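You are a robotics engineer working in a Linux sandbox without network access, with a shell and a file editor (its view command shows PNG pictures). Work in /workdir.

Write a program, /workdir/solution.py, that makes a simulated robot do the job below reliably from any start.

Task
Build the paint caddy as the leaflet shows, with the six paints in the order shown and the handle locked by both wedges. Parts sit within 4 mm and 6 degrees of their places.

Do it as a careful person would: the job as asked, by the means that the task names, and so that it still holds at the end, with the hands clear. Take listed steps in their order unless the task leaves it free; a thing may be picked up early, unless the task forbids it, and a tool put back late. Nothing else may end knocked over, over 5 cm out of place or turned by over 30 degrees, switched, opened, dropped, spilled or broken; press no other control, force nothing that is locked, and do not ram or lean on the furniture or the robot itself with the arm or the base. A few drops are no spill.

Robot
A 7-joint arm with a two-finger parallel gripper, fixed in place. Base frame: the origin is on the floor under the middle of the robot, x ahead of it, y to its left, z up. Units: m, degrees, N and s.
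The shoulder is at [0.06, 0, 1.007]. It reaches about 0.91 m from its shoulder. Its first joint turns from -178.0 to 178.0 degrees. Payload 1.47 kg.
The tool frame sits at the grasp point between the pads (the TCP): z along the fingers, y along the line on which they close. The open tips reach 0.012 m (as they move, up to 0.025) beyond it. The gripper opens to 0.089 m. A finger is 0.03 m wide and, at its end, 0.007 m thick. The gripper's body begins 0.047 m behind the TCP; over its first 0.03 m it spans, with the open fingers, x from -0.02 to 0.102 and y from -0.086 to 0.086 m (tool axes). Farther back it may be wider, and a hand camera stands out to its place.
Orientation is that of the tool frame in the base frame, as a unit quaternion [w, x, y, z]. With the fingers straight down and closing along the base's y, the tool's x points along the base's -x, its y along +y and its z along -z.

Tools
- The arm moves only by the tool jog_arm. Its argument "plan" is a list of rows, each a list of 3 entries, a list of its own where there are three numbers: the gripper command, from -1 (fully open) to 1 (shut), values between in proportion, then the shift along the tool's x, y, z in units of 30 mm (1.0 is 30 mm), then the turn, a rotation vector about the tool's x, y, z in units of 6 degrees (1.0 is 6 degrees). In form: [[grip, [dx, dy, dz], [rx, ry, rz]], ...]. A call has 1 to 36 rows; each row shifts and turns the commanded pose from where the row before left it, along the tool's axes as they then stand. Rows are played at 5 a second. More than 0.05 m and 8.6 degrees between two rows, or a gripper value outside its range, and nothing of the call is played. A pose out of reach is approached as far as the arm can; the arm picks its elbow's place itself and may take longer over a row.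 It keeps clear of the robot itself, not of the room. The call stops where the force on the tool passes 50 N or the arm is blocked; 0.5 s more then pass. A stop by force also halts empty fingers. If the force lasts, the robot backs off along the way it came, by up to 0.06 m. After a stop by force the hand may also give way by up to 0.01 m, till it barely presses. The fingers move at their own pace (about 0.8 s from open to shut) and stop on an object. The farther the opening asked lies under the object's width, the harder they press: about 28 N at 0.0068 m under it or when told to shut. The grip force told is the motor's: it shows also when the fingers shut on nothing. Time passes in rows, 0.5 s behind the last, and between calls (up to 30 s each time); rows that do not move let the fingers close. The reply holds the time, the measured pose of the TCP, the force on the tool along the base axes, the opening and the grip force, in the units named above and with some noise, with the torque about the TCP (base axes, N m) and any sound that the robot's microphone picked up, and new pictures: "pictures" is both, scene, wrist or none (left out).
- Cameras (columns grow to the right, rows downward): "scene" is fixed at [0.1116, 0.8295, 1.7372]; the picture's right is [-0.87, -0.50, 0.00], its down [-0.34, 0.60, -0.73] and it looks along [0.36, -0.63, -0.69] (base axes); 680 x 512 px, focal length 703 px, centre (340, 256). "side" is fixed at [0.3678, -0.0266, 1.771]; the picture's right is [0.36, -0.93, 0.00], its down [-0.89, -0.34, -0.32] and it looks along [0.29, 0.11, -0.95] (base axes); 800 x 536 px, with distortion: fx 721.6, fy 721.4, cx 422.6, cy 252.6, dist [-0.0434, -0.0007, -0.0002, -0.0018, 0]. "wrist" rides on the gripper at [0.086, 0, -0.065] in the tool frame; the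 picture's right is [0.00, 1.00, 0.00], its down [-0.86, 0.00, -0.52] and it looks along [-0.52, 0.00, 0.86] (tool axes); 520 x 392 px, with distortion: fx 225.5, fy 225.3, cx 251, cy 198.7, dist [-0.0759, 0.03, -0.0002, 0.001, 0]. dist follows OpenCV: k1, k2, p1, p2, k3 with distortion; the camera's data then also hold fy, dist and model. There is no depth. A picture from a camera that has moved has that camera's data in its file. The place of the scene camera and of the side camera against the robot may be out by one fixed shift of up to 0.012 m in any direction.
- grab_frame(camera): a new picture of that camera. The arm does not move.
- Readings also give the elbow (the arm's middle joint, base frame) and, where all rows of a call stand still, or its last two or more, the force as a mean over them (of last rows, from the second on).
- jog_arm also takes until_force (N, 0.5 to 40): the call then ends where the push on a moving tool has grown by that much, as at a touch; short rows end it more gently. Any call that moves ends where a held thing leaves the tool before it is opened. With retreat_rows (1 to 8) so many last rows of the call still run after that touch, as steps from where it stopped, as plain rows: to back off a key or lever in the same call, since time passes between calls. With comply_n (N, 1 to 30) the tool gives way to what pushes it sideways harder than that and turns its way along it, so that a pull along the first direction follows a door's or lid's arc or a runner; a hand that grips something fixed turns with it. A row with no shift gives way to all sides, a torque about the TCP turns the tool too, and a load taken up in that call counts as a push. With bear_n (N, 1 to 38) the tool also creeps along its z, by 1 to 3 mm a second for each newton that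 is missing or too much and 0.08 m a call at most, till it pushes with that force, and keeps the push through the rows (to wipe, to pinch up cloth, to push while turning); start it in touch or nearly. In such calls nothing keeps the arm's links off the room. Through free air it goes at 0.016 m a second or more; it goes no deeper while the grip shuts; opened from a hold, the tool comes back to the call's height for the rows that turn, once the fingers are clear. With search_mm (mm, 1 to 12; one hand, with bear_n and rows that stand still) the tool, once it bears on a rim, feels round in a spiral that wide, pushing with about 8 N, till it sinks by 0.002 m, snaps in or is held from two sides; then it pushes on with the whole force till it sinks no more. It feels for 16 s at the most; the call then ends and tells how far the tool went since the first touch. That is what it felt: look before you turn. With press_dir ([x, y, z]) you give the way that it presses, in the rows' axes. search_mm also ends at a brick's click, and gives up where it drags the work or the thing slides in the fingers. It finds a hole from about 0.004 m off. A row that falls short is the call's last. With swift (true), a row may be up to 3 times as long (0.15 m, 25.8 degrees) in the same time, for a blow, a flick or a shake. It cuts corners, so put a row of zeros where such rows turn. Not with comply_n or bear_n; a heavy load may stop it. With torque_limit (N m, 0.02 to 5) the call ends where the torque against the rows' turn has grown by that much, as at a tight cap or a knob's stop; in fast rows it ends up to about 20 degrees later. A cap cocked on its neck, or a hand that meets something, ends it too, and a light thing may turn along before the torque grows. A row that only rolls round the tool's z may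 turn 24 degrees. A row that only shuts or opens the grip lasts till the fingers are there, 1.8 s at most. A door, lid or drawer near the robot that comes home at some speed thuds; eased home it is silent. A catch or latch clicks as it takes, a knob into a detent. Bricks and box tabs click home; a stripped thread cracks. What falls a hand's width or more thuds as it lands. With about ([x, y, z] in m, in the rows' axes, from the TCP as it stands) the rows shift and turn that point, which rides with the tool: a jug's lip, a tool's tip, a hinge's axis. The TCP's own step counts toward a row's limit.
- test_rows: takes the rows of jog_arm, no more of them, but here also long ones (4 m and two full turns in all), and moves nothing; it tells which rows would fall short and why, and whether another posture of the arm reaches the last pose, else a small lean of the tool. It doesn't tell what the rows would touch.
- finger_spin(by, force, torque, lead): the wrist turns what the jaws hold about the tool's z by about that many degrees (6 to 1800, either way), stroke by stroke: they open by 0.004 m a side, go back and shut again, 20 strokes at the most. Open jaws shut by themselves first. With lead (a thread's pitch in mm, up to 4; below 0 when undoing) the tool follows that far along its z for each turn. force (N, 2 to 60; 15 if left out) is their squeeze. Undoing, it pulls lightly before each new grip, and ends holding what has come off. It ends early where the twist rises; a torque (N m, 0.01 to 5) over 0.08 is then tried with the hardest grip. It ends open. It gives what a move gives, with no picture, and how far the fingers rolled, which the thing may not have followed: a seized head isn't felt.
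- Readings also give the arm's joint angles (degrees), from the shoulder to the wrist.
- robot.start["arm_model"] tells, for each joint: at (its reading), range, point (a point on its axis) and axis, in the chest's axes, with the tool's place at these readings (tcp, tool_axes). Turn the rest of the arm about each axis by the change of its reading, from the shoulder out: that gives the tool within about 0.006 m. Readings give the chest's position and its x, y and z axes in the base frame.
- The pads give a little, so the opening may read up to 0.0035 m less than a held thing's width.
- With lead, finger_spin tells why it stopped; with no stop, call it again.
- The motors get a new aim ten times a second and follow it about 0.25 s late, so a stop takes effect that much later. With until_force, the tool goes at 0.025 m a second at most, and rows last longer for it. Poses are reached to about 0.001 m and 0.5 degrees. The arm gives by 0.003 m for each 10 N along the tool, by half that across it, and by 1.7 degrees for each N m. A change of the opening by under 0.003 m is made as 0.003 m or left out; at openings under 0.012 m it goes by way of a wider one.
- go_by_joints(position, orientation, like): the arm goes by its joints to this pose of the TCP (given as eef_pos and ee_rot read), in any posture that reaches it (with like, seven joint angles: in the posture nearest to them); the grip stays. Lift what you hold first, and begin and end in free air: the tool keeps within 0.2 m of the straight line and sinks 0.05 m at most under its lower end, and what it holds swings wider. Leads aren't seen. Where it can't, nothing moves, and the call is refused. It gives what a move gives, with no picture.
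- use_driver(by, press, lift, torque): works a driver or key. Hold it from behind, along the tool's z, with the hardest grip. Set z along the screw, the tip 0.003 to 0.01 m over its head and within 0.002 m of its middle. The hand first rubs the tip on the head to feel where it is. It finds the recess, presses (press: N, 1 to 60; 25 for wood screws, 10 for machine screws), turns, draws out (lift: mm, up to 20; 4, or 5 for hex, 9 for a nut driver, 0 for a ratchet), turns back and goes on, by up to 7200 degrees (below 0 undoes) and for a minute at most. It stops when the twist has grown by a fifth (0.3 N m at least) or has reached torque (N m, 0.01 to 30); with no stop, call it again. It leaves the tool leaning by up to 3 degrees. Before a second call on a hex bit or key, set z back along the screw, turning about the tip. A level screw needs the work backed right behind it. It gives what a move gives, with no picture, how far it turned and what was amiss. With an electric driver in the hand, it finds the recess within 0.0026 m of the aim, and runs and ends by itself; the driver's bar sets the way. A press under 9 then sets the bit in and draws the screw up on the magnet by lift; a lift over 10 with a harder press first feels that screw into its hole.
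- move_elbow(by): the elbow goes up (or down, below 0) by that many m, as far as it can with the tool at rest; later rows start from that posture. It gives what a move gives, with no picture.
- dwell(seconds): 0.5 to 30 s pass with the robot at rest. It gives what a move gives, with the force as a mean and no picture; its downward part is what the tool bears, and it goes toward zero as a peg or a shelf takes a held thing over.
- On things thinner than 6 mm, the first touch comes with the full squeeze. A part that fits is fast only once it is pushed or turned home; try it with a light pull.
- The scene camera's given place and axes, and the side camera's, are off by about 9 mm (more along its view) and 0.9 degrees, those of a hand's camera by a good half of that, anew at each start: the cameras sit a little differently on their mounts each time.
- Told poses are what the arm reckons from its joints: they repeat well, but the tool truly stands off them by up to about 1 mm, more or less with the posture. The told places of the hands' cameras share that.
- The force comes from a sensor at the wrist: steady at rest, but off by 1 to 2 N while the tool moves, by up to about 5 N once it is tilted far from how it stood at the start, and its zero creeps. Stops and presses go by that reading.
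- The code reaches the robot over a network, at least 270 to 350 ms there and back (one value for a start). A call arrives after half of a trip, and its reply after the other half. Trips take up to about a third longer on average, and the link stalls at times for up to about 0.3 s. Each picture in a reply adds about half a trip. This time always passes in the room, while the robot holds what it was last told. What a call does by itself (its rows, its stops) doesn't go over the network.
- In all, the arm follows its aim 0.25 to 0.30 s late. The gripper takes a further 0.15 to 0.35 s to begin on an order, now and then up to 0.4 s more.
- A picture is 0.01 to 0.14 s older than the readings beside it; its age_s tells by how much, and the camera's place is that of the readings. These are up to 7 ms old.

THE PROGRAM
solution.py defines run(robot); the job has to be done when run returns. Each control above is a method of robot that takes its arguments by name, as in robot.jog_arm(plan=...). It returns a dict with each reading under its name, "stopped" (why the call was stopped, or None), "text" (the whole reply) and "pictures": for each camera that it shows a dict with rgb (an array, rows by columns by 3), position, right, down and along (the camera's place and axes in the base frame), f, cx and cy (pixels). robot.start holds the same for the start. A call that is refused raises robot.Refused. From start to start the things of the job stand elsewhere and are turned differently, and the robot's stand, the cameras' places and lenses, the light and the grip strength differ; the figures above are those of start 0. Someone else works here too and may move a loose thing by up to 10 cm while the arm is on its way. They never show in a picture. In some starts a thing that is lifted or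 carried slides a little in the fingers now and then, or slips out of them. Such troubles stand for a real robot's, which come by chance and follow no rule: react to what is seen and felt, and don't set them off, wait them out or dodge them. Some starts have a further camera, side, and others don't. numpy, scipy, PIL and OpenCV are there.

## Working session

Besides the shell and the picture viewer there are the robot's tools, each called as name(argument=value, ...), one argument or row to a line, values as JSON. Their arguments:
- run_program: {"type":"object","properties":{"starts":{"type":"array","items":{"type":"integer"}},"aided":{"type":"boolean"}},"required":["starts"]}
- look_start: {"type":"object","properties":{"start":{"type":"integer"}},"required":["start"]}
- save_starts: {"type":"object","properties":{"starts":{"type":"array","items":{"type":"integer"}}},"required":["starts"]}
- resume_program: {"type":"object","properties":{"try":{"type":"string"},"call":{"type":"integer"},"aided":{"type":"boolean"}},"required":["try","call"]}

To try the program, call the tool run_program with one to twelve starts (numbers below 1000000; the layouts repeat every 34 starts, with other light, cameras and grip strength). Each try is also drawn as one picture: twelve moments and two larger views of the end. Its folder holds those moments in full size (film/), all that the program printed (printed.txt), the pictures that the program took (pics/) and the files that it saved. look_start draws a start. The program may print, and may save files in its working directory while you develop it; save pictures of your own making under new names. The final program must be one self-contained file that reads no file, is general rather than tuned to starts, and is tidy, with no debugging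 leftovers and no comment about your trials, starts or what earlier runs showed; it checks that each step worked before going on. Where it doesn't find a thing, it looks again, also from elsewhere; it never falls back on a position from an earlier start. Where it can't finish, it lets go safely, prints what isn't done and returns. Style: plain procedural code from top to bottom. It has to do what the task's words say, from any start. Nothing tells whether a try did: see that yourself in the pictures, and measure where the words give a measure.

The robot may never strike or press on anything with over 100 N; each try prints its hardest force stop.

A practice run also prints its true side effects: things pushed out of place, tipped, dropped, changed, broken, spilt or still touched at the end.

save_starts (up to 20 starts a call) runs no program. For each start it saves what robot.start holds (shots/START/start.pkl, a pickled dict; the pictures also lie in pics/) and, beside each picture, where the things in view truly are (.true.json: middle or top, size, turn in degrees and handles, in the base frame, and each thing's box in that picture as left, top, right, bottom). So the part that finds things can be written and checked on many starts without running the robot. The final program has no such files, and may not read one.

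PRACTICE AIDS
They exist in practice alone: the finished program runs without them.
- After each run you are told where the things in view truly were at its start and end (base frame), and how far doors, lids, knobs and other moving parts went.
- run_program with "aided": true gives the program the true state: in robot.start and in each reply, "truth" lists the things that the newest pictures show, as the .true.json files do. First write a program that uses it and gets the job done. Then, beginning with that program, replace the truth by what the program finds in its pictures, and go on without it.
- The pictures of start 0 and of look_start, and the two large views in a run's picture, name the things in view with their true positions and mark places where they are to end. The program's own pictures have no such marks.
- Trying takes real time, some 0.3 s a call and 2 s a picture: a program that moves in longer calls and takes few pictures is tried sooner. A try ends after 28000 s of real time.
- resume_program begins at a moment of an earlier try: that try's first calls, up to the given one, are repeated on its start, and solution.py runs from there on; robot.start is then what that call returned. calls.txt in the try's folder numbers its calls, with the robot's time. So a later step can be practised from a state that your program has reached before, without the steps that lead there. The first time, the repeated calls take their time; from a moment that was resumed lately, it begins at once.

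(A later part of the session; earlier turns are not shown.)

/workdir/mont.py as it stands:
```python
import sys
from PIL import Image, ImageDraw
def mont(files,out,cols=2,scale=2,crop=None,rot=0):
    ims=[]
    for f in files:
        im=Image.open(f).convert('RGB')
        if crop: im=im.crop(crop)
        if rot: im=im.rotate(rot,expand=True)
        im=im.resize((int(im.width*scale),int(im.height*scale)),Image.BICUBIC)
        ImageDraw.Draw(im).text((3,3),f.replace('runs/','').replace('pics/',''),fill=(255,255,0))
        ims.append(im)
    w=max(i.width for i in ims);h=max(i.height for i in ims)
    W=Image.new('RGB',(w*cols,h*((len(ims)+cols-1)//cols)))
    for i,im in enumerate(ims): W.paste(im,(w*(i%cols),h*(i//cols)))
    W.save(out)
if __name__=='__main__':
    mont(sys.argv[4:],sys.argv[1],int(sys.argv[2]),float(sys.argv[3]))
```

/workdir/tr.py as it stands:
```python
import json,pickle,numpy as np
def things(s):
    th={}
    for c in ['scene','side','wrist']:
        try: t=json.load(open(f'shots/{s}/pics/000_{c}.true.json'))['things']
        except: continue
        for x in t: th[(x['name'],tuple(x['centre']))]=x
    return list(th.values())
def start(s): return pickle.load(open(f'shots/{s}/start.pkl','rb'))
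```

```bash
cd /workdir && python -c "
from tr import *
s=start(0)
for k,v in s.items():
    if k=='pictures':
        for c,p in v.items(): print(c,{a:(b if a!='rgb' else b.shape) for a,b in p.items()})
    else: print(k,v)
for t in things(0): print(t)
"
```

```text
stopped None
text time: 0.0
eef_pos: [0.3911, -0.0035, 1.0692]
ee_rot: [0.0, 0.0, 1.0, 0.0]
ft_force: [0.0, 0.0, 0.0]
wrist_torque: [0.0, 0.0, 0.0]
finger_gap: 0.0888
grip_force: 0.1
joint angles: [81.8, -59.4, -47.4, 123.2, -40.3, 102.1, -137.2]
elbow: [0.0649, -0.2369, 1.1869]
chest position: [0.0001, 0.0001, 1.0069]
chest axes: [[1.0, 0.0, 0.0], [0.0, 1.0, 0.0], [0.0, 0.0, 1.0]]
time 0.0
eef_pos [0.3911, -0.0035, 1.0692]
ee_rot [0.0, 0.0, 1.0, 0.0]
ft_force [0.0, 0.0, 0.0]
wrist_torque [0.0, 0.0, 0.0]
finger_gap 0.0888
grip_force 0.1
joint angles [81.8, -59.4, -47.4, 123.2, -40.3, 102.1, -137.2]
elbow [0.0649, -0.2369, 1.1869]
chest position [0.0001, 0.0001, 1.0069]
chest axes [[1.0, 0.0, 0.0], [0.0, 1.0, 0.0], [0.0, 0.0, 1.0]]
scene {'position': array([0.1116, 0.8295, 1.7372]), 'right': array([-0.8662, -0.4997,  0.    ]), 'down': array([-0.3434,  0.5953, -0.7264]), 'along': array([ 0.363 , -0.6293, -0.6872]), 'f': 703.4, 'cx': 340.0, 'cy': 256.0, 'age_s': 0.042, 'rgb': (512, 680, 3)}
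wrist {'position': array([ 0.3055, -0.0028,  1.134 ]), 'right': array([ 7.e-04,  1.e+00, -5.e-04]), 'down': array([ 8.564e-01, -4.000e-04,  5.163e-01]), 'along': array([ 5.163e-01, -8.000e-04, -8.564e-01]), 'f': 225.5, 'cx': 251.0, 'cy': 198.7, 'fy': 225.3, 'dist': array([-0.0759,  0.03  , -0.0002,  0.001 ,  0.    ]), 'model': 'radial', 'age_s': 0.048, 'rgb': (392, 520, 3)}
side {'position': array([ 0.3678, -0.0266,  1.771 ]), 'right': array([ 0.359 , -0.9333,  0.    ]), 'down': array([-0.8857, -0.3407, -0.3154]), 'along': array([ 0.2944,  0.1132, -0.949 ]), 'f': 721.6, 'cx': 422.6, 'cy': 252.6, 'fy': 721.4, 'dist': array([-0.0434, -0.0007, -0.0002, -0.0018,  0.    ]), 'model': 'radial', 'age_s': 0.02, 'rgb': (536, 800, 3)}
arm_model {'at': [81.75, -59.38, -47.35, 123.23, -40.34, 102.09, -137.19], 'range': [[-175.0, 175.0], [-116.0, 118.0], [-175.0, 175.0], [-3.0, 181.0], [-175.0, 175.0], [-95.0, 178.0], [-175.0, 175.0]], 'point': [[0.06, 0.0, 0.0], [0.06, 0.0, 0.0], [0.0238, -0.2495, 0.1492], [0.0647, -0.2371, 0.1798], [0.3356, -0.0549, 0.309], [0.3356, -0.0549, 0.309], [0.3913, -0.0033, 0.212]], 'axis': [[0.0, 0.0, 1.0], [-0.9897, 0.1434, 0.0], [-0.1234, -0.8517, 0.5094], [-0.6167, 0.468, 0.633], [0.7179, 0.6641, 0.2085], [-0.679, 0.7341, -0.0002], [-0.0006, -0.0008, -1.0]], 'slides': [False, False, False, False, False, False, False], 'tcp': [0.3912, -0.0035, 0.0622], 'tool_axes': [[-1.0, 0.0007, 0.0006], [0.0007, 1.0, -0.0008], [-0.0006, -0.0008, -1.0]]}
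{'name': 'caddy side', 'centre': [0.647, 0.315, 0.774], 'size': [0.171, 0.006, 0.051], 'yaw': -90.0, 'tilt': 0, 'foot_top_z': [0.749, 0.8], 'box': [353, 238, 438, 257]}
{'name': 'caddy side', 'centre': [0.702, 0.315, 0.774], 'size': [0.171, 0.006, 0.051], 'yaw': -90.0, 'tilt': 0, 'foot_top_z': [0.749, 0.8], 'box': [347, 256, 428, 275]}
{'name': 'caddy divider', 'centre': [0.757, 0.315, 0.774], 'size': [0.171, 0.006, 0.051], 'yaw': -90.0, 'tilt': 0, 'foot_top_z': [0.749, 0.8], 'box': [342, 271, 419, 290]}
{'name': 'bottle deck', 'centre': [0.725, -0.195, 0.762], 'size': [0.19, 0.11, 0.006], 'yaw': -90.0, 'tilt': 0, 'foot_top_z': [0.759, 0.765], 'box': [126, 250, 213, 285]}
{'name': 'sealed red paint', 'centre': [0.612, -0.265, 0.799], 'size': [0.034, 0.034, 0.1], 'yaw': -82.0, 'tilt': 0, 'foot_top_z': [0.749, 0.848], 'box': [103, 222, 137, 267]}
{'name': 'sealed orange paint', 'centre': [0.542, -0.125, 0.799], 'size': [0.034, 0.034, 0.1], 'yaw': -104.0, 'tilt': 0, 'foot_top_z': [0.749, 0.848], 'box': [170, 194, 199, 239]}
{'name': 'sealed yellow paint', 'centre': [0.612, -0.195, 0.799], 'size': [0.034, 0.034, 0.1], 'yaw': -70.0, 'tilt': 0, 'foot_top_z': [0.749, 0.848], 'box': [143, 223, 171, 253]}
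{'name': 'sealed green paint', 'centre': [0.542, -0.265, 0.799], 'size': [0.034, 0.034, 0.1], 'yaw': -95.0, 'tilt': 0, 'foot_top_z': [0.749, 0.848], 'box': [88, 194, 132, 239]}
{'name': 'sealed blue paint', 'centre': [0.612, -0.125, 0.799], 'size': [0.034, 0.034, 0.1], 'yaw': -78.0, 'tilt': 0, 'foot_top_z': [0.749, 0.848], 'box': [177, 223, 204, 268]}
{'name': 'sealed purple paint', 'centre': [0.542, -0.195, 0.799], 'size': [0.034, 0.034, 0.1], 'yaw': -108.0, 'tilt': 0, 'foot_top_z': [0.749, 0.848], 'box': [128, 194, 165, 239]}
{'name': 'caddy handle', 'centre': [0.552, 0.06, 0.765], 'size': [0.228, 0.018, 0.012], 'yaw': -90.0, 'tilt': 0, 'foot_top_z': [0.759, 0.771], 'box': [225, 205, 341, 215]}
{'name': 'handle wedge', 'centre': [0.557, 0.275, 0.778], 'size': [0.006, 0.022, 0.054], 'yaw': -90.0, 'tilt': 0, 'foot_top_z': [0.751, 0.805], 'box': [388, 211, 402, 228]}
{'name': 'handle wedge', 'centre': [0.557, 0.35, 0.778], 'size': [0.006, 0.022, 0.054], 'yaw': -90.0, 'tilt': 0, 'foot_top_z': [0.751, 0.805], 'box': [423, 210, 439, 227]}
{'name': 'caddy base', 'centre': [0.692, 0.06, 0.836], 'size': [0.19, 0.11, 0.174], 'yaw': -90.0, 'tilt': 0, 'foot_top_z': [0.749, 0.923], 'box': [233, 237, 345, 332]}
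{'name': 'paint caddy work board', 'centre': [0.647, 0.06, 0.757], 'size': [0.76, 0.3, 0.035], 'yaw': -90.0, 'tilt': 0, 'foot_top_z': [0.74, 0.775], 'box': [91, 180, 472, 281]}
```

View /workdir/pics/a.png

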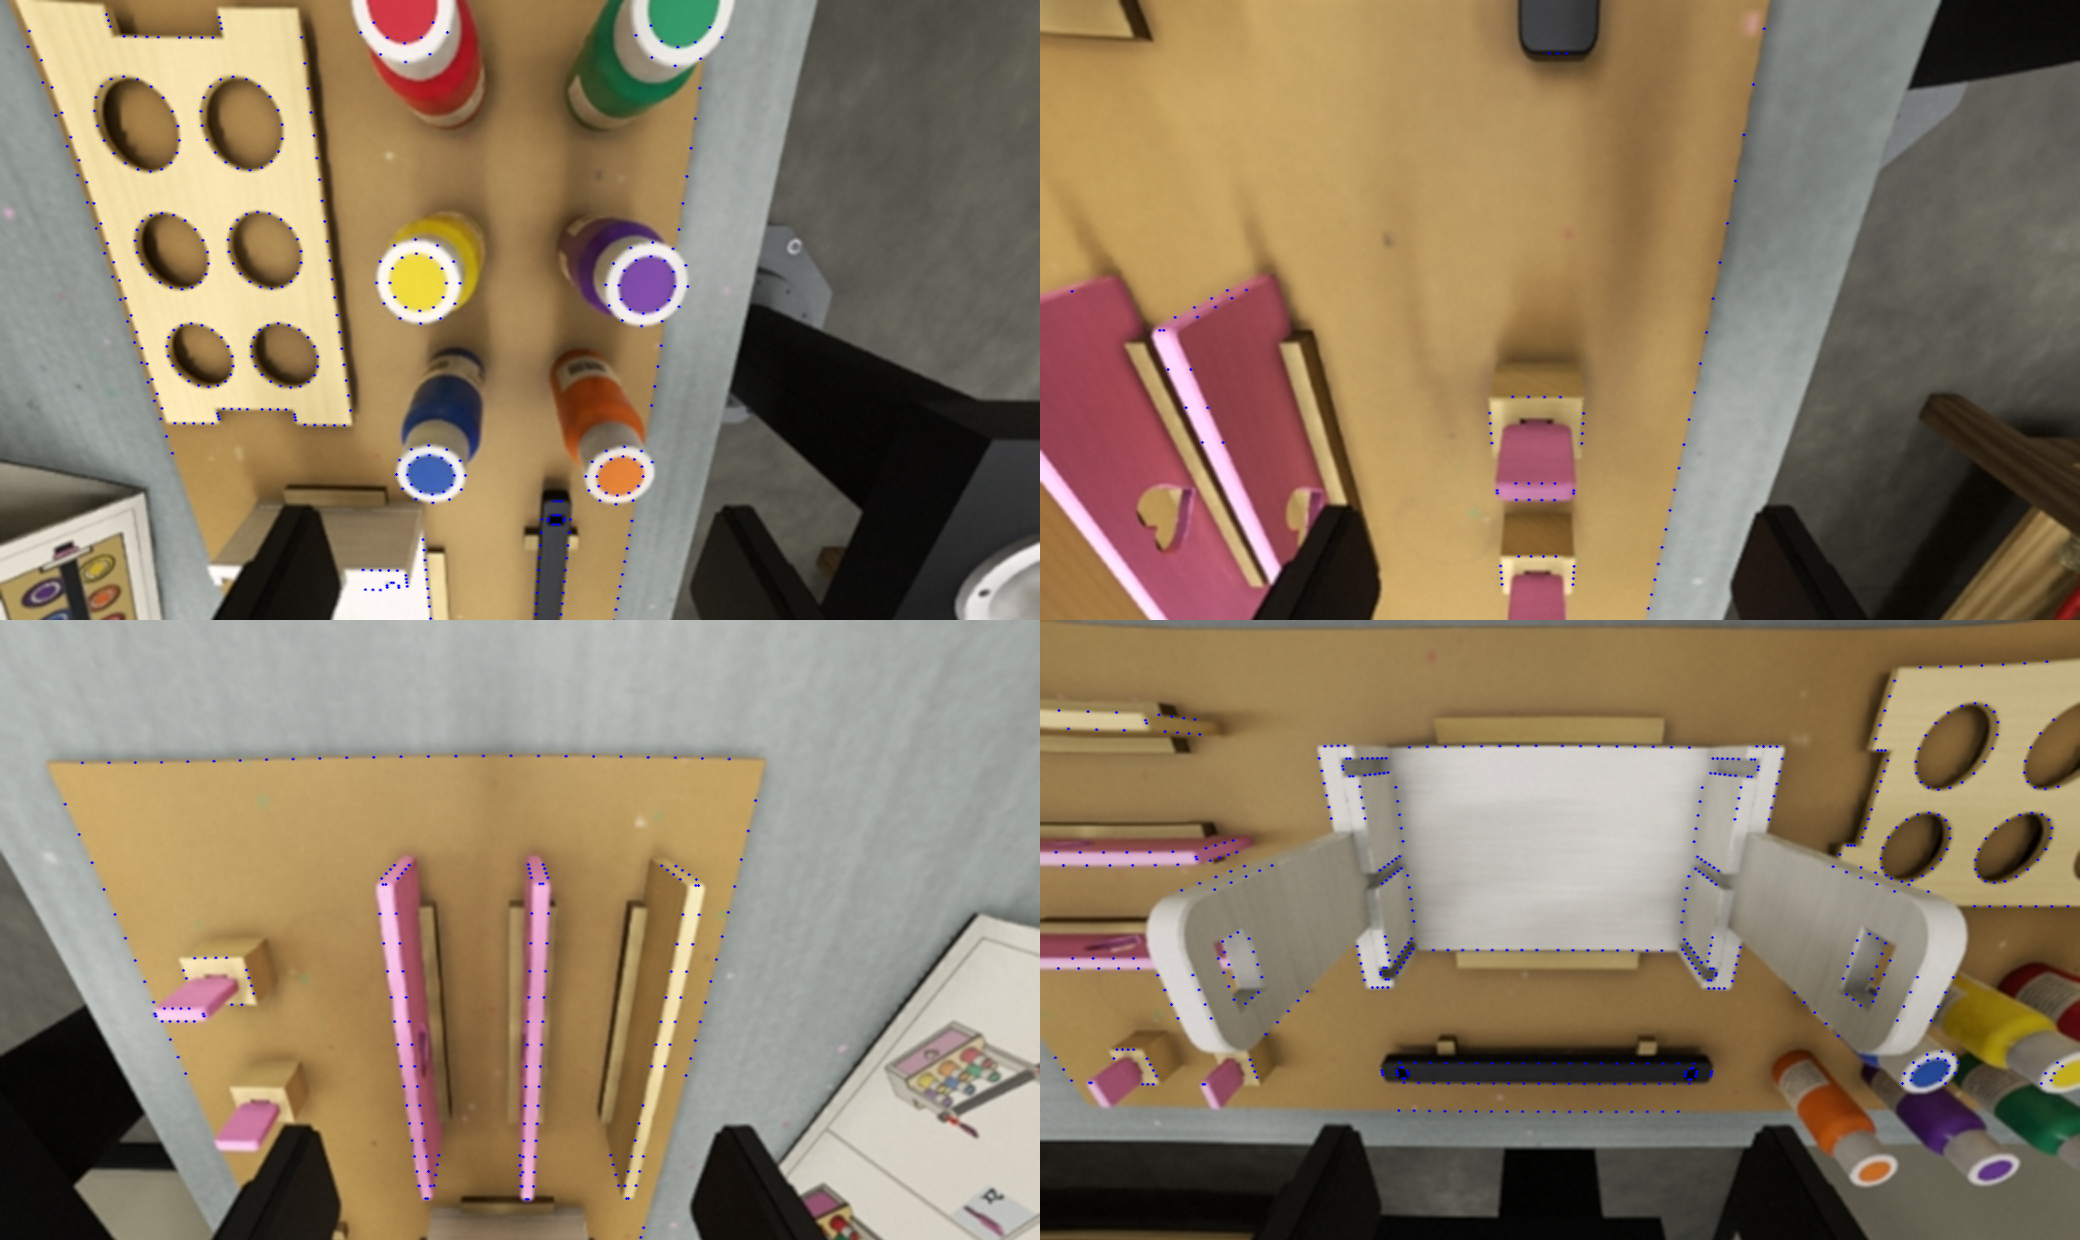

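```bash
cd /workdir && python -c "
from mont import mont
import glob
f=sorted(glob.glob('runs/006_start4/pics/*wrist.png'))[1:]
mont(f[::2][:16],'pics/b.png',4,0.95)
"
```

```text
(no output)
```

View /workdir/pics/b.png

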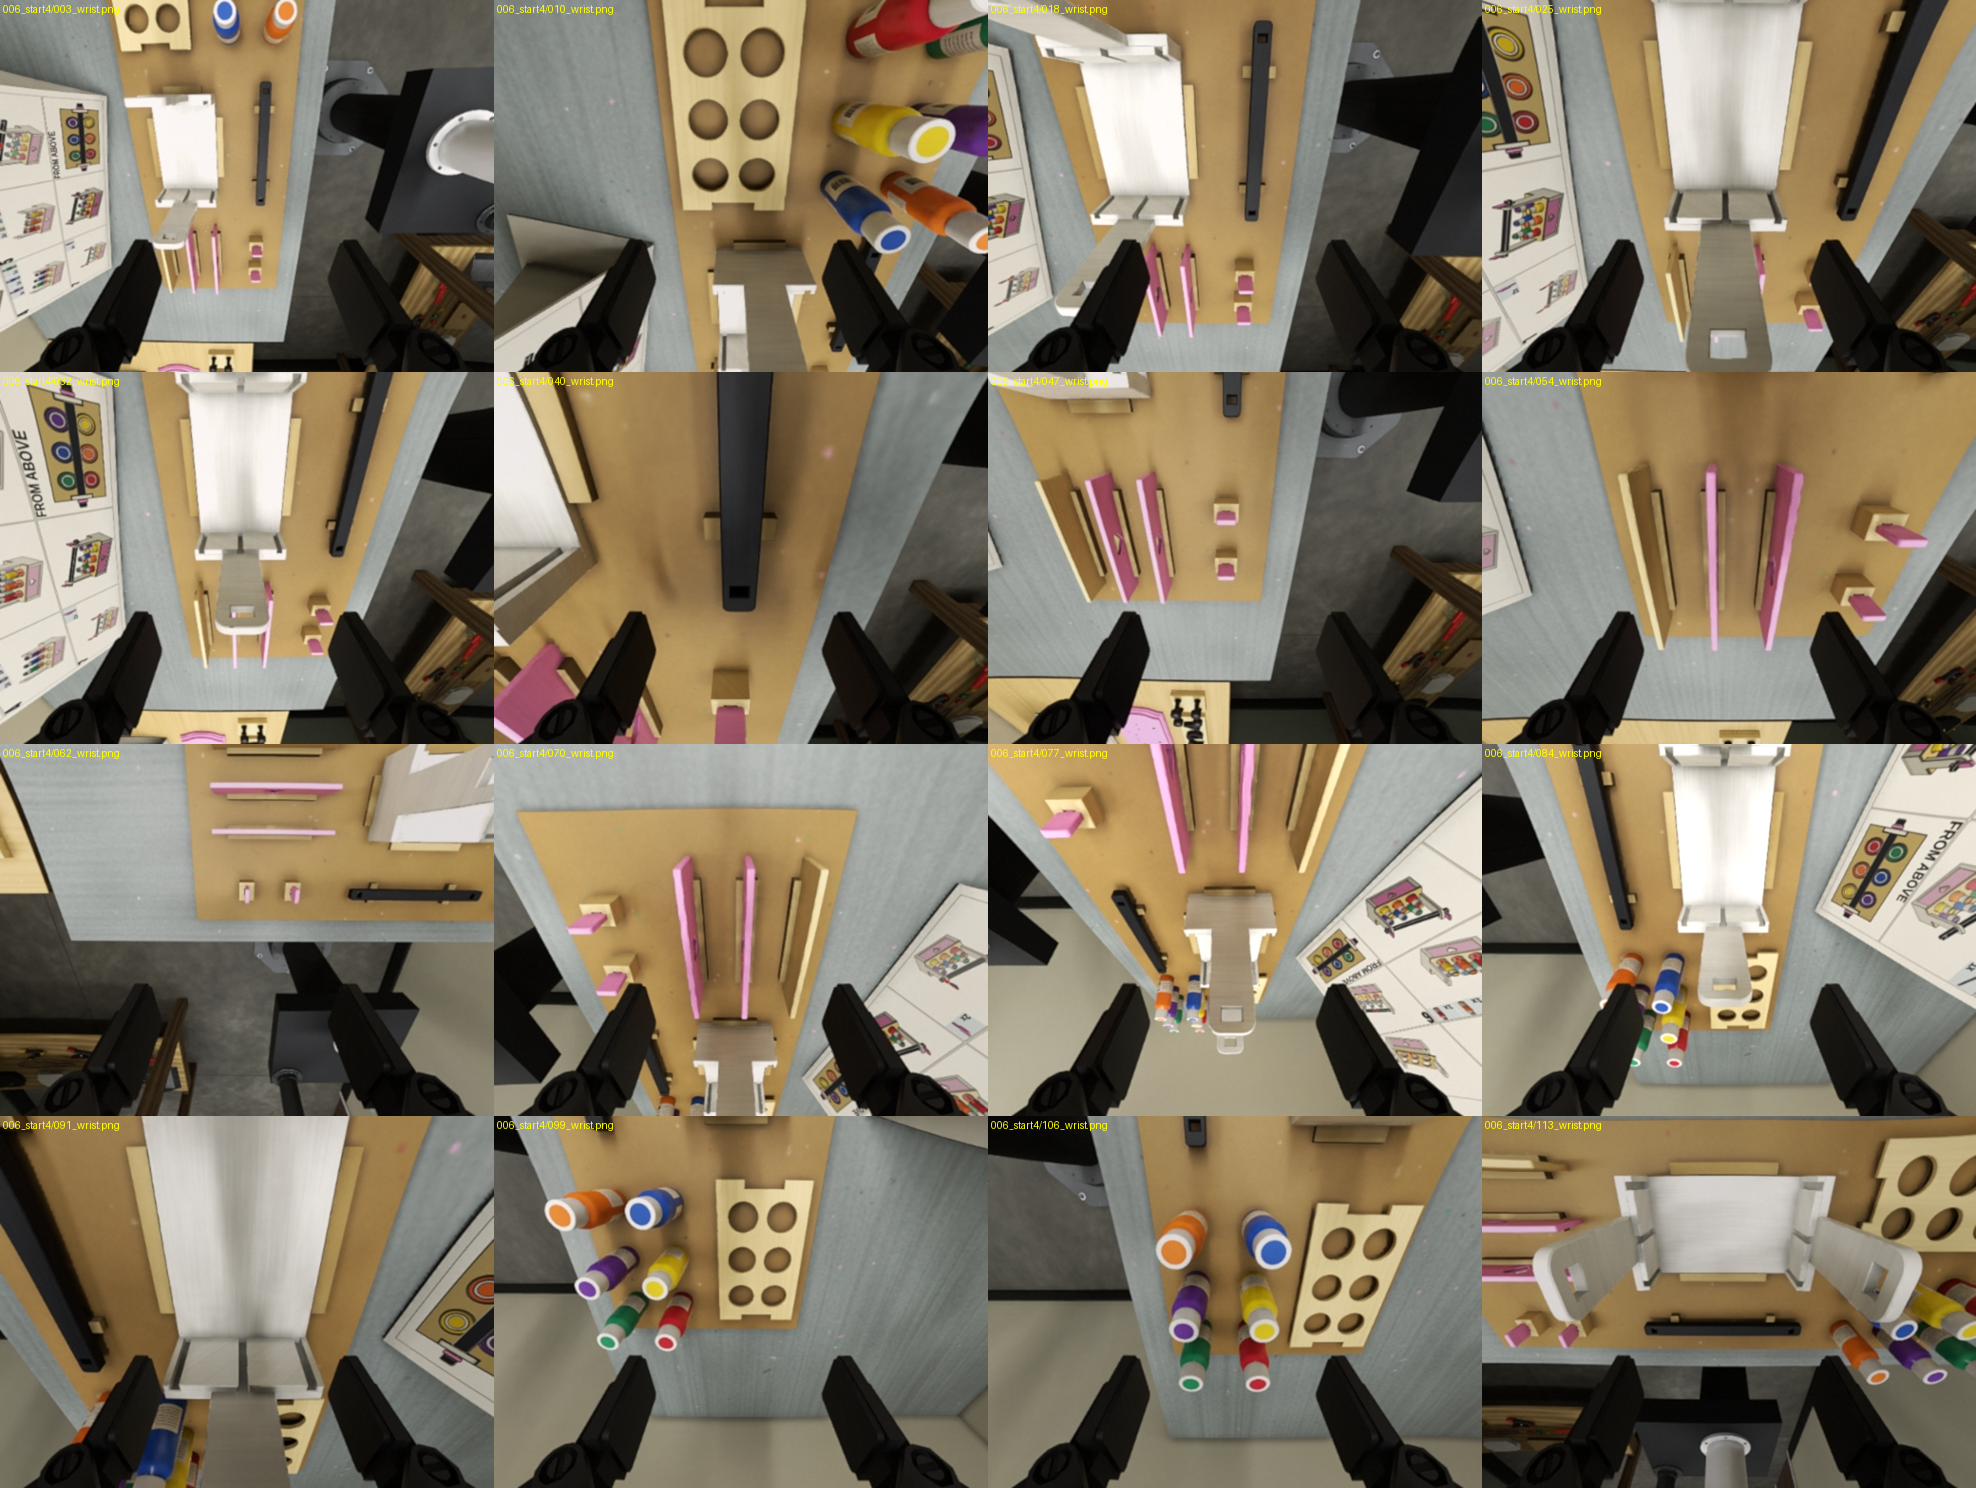

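```bash
cd /workdir && cat > c1.py <<'E'
from tr import *
import cv2
from scipy.spatial.transform import Rotation as Rot
np.set_printoptions(precision=2,suppress=True,linewidth=170)
for s in range(0,40):
    st=start(s);p=st['pictures']['wrist'];m=st['arm_model']
    R=np.array(m['tool_axes']).T;t=np.array(st['eef_pos'])
    Rc=np.array([p['right'],p['down'],p['along']]).T
    out=[s,1000*R.T@(p['position']-t),np.degrees(Rot.from_matrix(R.T@Rc).as_euler('xyz'))]
    hs=[]
    for cam in ['wrist']:
        p=st['pictures'][cam];Rc=np.array([p['right'],p['down'],p['along']]).T
        for nm in ['red','orange','yellow','green','blue','purple']:
            th=[x for x in things(s) if nm in x['name']][0]
            P=np.array(th['centre'])+[0,0,0.05]
            uv=cv2.projectPoints(((P-p['position'])@Rc)[None],np.zeros(3),np.zeros(3),np.array([[p['f'],0,p['cx']],[0,p['f'],p['cy']],[0,0,1]]),np.array(p['dist']))[0].ravel()
            if 3<uv[0]<516 and 3<uv[1]<230:
                c=p['rgb'][int(uv[1])-4:int(uv[1])+5,int(uv[0])-4:int(uv[0])+5].reshape(1,-1,3)
                h=cv2.cvtColor(c.astype(np.float32)/255,cv2.COLOR_RGB2HSV)[0]
                i=np.argsort(h[:,1]*h[:,2])[-4]
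                hs.append('%s %d %.2f %.2f'%(nm[0],*h[i]))
    print(*out,np.round(t,2),' | '.join(hs))
E
python c1.py
```

```text
0 [ 85.64   0.59 -64.75] [-31.12   0.02  90.  ] [ 0.39 -0.    1.07] 
1 [ 86.89   0.47 -65.02] [-31.1    0.07  90.  ] [ 0.37 -0.12  1.11] 
2 [ 86.22  -0.76 -64.81] [-31.07  -0.01  89.94] [0.37 0.11 1.12] 
3 [ 87.05  -0.67 -64.76] [-31.17   0.    90.03] [ 0.48 -0.12  1.1 ] r 355 0.75 0.78 | o 29 0.73 0.90 | y 53 0.75 0.91 | g 149 0.66 0.58 | b 218 0.66 0.73 | p 278 0.53 0.64
4 [ 85.82   0.82 -64.87] [-31.2    0.01  89.98] [ 0.39 -0.24  1.09] r 354 0.72 0.85 | o 31 0.60 0.93 | y 54 0.63 0.93 | g 154 0.62 0.69 | b 218 0.64 0.80 | p 276 0.51 0.74
5 [ 85.35  -0.02 -64.87] [-31.08  -0.07  90.03] [0.34 0.11 1.02] 
6 [ 87.37   0.17 -64.74] [-31.13  -0.03  90.07] [0.42 0.2  1.12] r 359 0.75 0.83 | o 28 0.80 0.99 | y 57 0.76 0.99 | b 219 0.67 0.80 | p 282 0.55 0.65
7 [ 85.79  -0.34 -64.91] [-31.19  -0.02  90.1 ] [0.37 0.2  1.12] o 30 0.65 1.00
8 [ 85.67   0.72 -64.97] [-31.26   0.07  90.05] [0.35 0.14 1.06] o 32 0.66 0.92 | g 152 0.68 0.69 | p 274 0.56 0.74
9 [ 85.69   0.48 -65.01] [-31.16  -0.    89.96] [0.4  0.32 1.04] 
10 [ 86.37  -0.84 -64.93] [-31.1    0.02  90.03] [0.47 0.25 1.09] o 39 0.52 0.68 | y 59 0.18 1.00 | b 218 0.58 0.81 | p 140 0.55 0.40
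11 [ 87.22  -0.3  -64.51] [-31.16   0.04  89.99] [ 0.45 -0.11  1.09] r 353 0.73 0.85 | o 30 0.68 0.95 | y 54 0.65 0.98 | g 153 0.66 0.64 | b 218 0.65 0.84 | p 274 0.56 0.70
12 [ 85.51   0.53 -65.09] [-31.15  -0.03  89.94] [ 0.36 -0.29  1.11] 
13 [ 85.39   0.16 -65.12] [-31.04   0.04  89.95] [ 0.38 -0.02  1.07] o 33 0.59 0.98 | g 147 0.62 0.75 | p 282 0.52 0.78
14 [ 87.12   0.9  -65.17] [-31.17   0.06  89.98] [ 0.39 -0.03  1.08] o 44 0.50 1.00 | g 153 0.62 0.91 | p 282 0.51 0.95
15 [ 86.99  -0.81 -64.91] [-31.11  -0.01  90.  ] [ 0.34 -0.17  1.12] o 35 0.58 0.99 | g 144 0.58 0.76 | p 285 0.48 0.76
16 [ 86.89  -0.09 -64.91] [-31.08  -0.03  90.06] [0.38 0.11 1.08] 
17 [ 85.46   0.18 -64.95] [-31.07  -0.08  90.13] [0.39 0.04 1.06] 
18 [ 85.49   0.39 -65.08] [-31.16   0.02  89.97] [ 0.28 -0.27  1.04] 
19 [ 86.12  -1.04 -64.98] [-31.11   0.07  90.04] [0.37 0.14 1.12] o 31 0.70 0.99 | g 145 0.62 0.65 | p 0 0.82 0.51
20 [ 85.37  -0.08 -64.93] [-31.19   0.    90.04] [0.41 0.21 1.04] 
21 [ 85.67  -0.25 -64.93] [-31.15  -0.01  90.05] [ 0.36 -0.37  1.03] 
22 [ 86.83  -0.58 -64.67] [-31.23  -0.04  90.05] [0.38 0.02 1.09] o 34 0.72 0.99 | g 145 0.65 0.73 | p 291 0.53 0.74
23 [ 85.6   -0.94 -64.77] [-31.1    0.    89.93] [ 0.43 -0.18  1.11] o 39 0.51 1.00 | g 157 0.63 0.86 | p 271 0.49 0.94
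24 [ 86.87   0.62 -64.94] [-31.09   0.03  89.98] [0.37 0.14 1.09] r 356 0.74 0.82 | o 27 0.75 0.99 | y 50 0.72 0.99 | b 221 0.67 0.75 | p 280 0.58 0.68
25 [ 86.3   -0.94 -63.3 ] [-31.13   0.07  90.01] [0.22 0.29 1.03] 
26 [ 87.51   0.48 -64.88] [-31.1    0.03  89.98] [0.43 0.32 1.06] o 29 0.71 0.79
27 [ 86.07   0.61 -64.74] [-31.05  -0.03  90.1 ] [ 0.4  -0.32  1.07] 
28 [ 86.3    1.04 -64.8 ] [-31.2    0.01  90.02] [ 0.38 -0.27  1.11] o 35 0.59 1.00 | g 154 0.64 0.79 | p 275 0.51 0.85
29 [ 87.08   0.38 -64.73] [-31.19  -0.04  90.01] [ 0.41 -0.06  1.12] r 354 0.73 0.87 | o 32 0.64 0.98 | y 58 0.65 0.98 | g 152 0.69 0.69 | b 217 0.67 0.89 | p 272 0.54 0.78
30 [ 85.91  -0.73 -65.12] [-31.18  -0.01  90.01] [0.43 0.18 1.08] o 30 0.72 0.94 | p 285 0.54 0.65
31 [ 86.72   0.79 -64.87] [-31.16  -0.03  90.06] [0.43 0.02 1.1 ] r 355 0.75 0.76 | o 30 0.68 0.89 | y 54 0.73 0.89 | g 150 0.68 0.57 | b 218 0.66 0.77 | p 275 0.56 0.66
32 [ 86.49  -0.97 -64.82] [-31.1   -0.02  89.95] [ 0.37 -0.14  1.1 ] r 356 0.69 0.82 | o 34 0.58 0.85 | y 59 0.56 0.88 | g 150 0.61 0.69 | b 217 0.63 0.76 | p 278 0.51 0.70
33 [ 86.97   0.25 -65.13] [-31.21   0.03  90.02] [ 0.44 -0.13  1.02] r 357 0.74 0.91 | o 32 0.65 1.00 | y 56 0.69 0.99 | g 144 0.63 0.64 | b 219 0.63 0.84 | p 282 0.54 0.69
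34 [ 86.17   0.72 -64.93] [-31.16  -0.08  89.92] [ 0.4  -0.02  1.11] o 33 0.59 1.00 | g 146 0.60 0.74 | p 287 0.51 0.76
35 [ 85.45  -0.19 -64.87] [-31.08  -0.05  90.01] [0.43 0.32 1.06] 
36 [ 86.71  -0.17 -64.89] [-31.14  -0.02  90.01] [0.39 0.04 1.08] 
37 [ 85.73  -0.49 -64.66] [-31.11  -0.05  90.03] [ 0.41 -0.22  1.11] r 357 0.71 0.98 | o 37 0.56 1.00 | y 59 0.57 1.00 | g 148 0.61 0.85 | b 217 0.63 0.90 | p 279 0.49 0.83
38 [ 86.96  -0.27 -64.71] [-31.14   0.03  89.95] [ 0.31 -0.29  1.08] o 45 0.47 0.99 | g 148 0.56 0.87 | p 284 0.46 0.91
39 [ 86.79  -0.48 -64.81] [-31.2    0.05  90.03] [ 0.36 -0.07  1.12] o 36 0.60 0.98 | g 141 0.49 0.75 | p 36 0.58 0.70
```

```bash
cd /workdir && python -c "
from mont import mont
mont(['shots/%d/pics/000_wrist.png'%i for i in range(0,24)],'pics/b.png',6,0.6)
"; grep -h "stopped" runs/01*/printed.txt runs/009*/printed.txt | head -3; head -30 runs/010_start4/calls.txt | cut -c1-200
```

```text
1.4 0 pre [2.1 0.1 3.3] [-0.08 -0.08  0.16] post [ 1.2  0.2 -1.4] [-0.7, -0.6, 0.4] [0.11, 0.04, 0.06] stopped in row 5: the force on the tool changed by as much as was asked; the commanded pose now lies on the row's line, as far along as the tool got [([-0.0, -1.0, 87.0], -90.0, 0)]
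stopped in row 5: the force on the tool changed by as much as was asked; the commanded pose now lies on the row's line, as far along as the tool got
2.1 0 pre [ 2.3 -0.3  4.6] [ 0.24  0.08 -0.32] post [ 2.8 -0.1 -0.5] [-0.4, -0.2, 0.6] [0.03, -0.01, 0.0] stopped in row 6: the force on the tool changed by as much as was asked; the commanded pose now lies on the row's line, as far along as the tool got [([-1.0, -1.0, 87.0], -90.0, 0)]
1 5.5 s go_by_joints
2 7.4 s jog_arm
3 13.9 s jog_arm
4 15.9 s jog_arm
5 16.9 s jog_arm
6 20.6 s jog_arm
7 21.7 s jog_arm
8 29.1 s jog_arm
9 31.9 s jog_arm
10 35.6 s jog_arm
11 39.9 s jog_arm
12 41.5 s jog_arm
13 42.9 s dwell
14 43.2 s grab_frame
15 44.7 s dwell
16 46.3 s jog_arm
17 48.0 s jog_arm
18 49.6 s jog_arm
19 51.7 s jog_arm
20 52.0 s grab_frame
21 54.2 s jog_arm
22 56.9 s jog_arm
23 58.3 s jog_arm
24 59.7 s jog_arm
25 60.1 s grab_frame
26 61.6 s dwell
27 64.2 s jog_arm
28 68.4 s jog_arm
29 70.0 s jog_arm
30 71.4 s dwell
```

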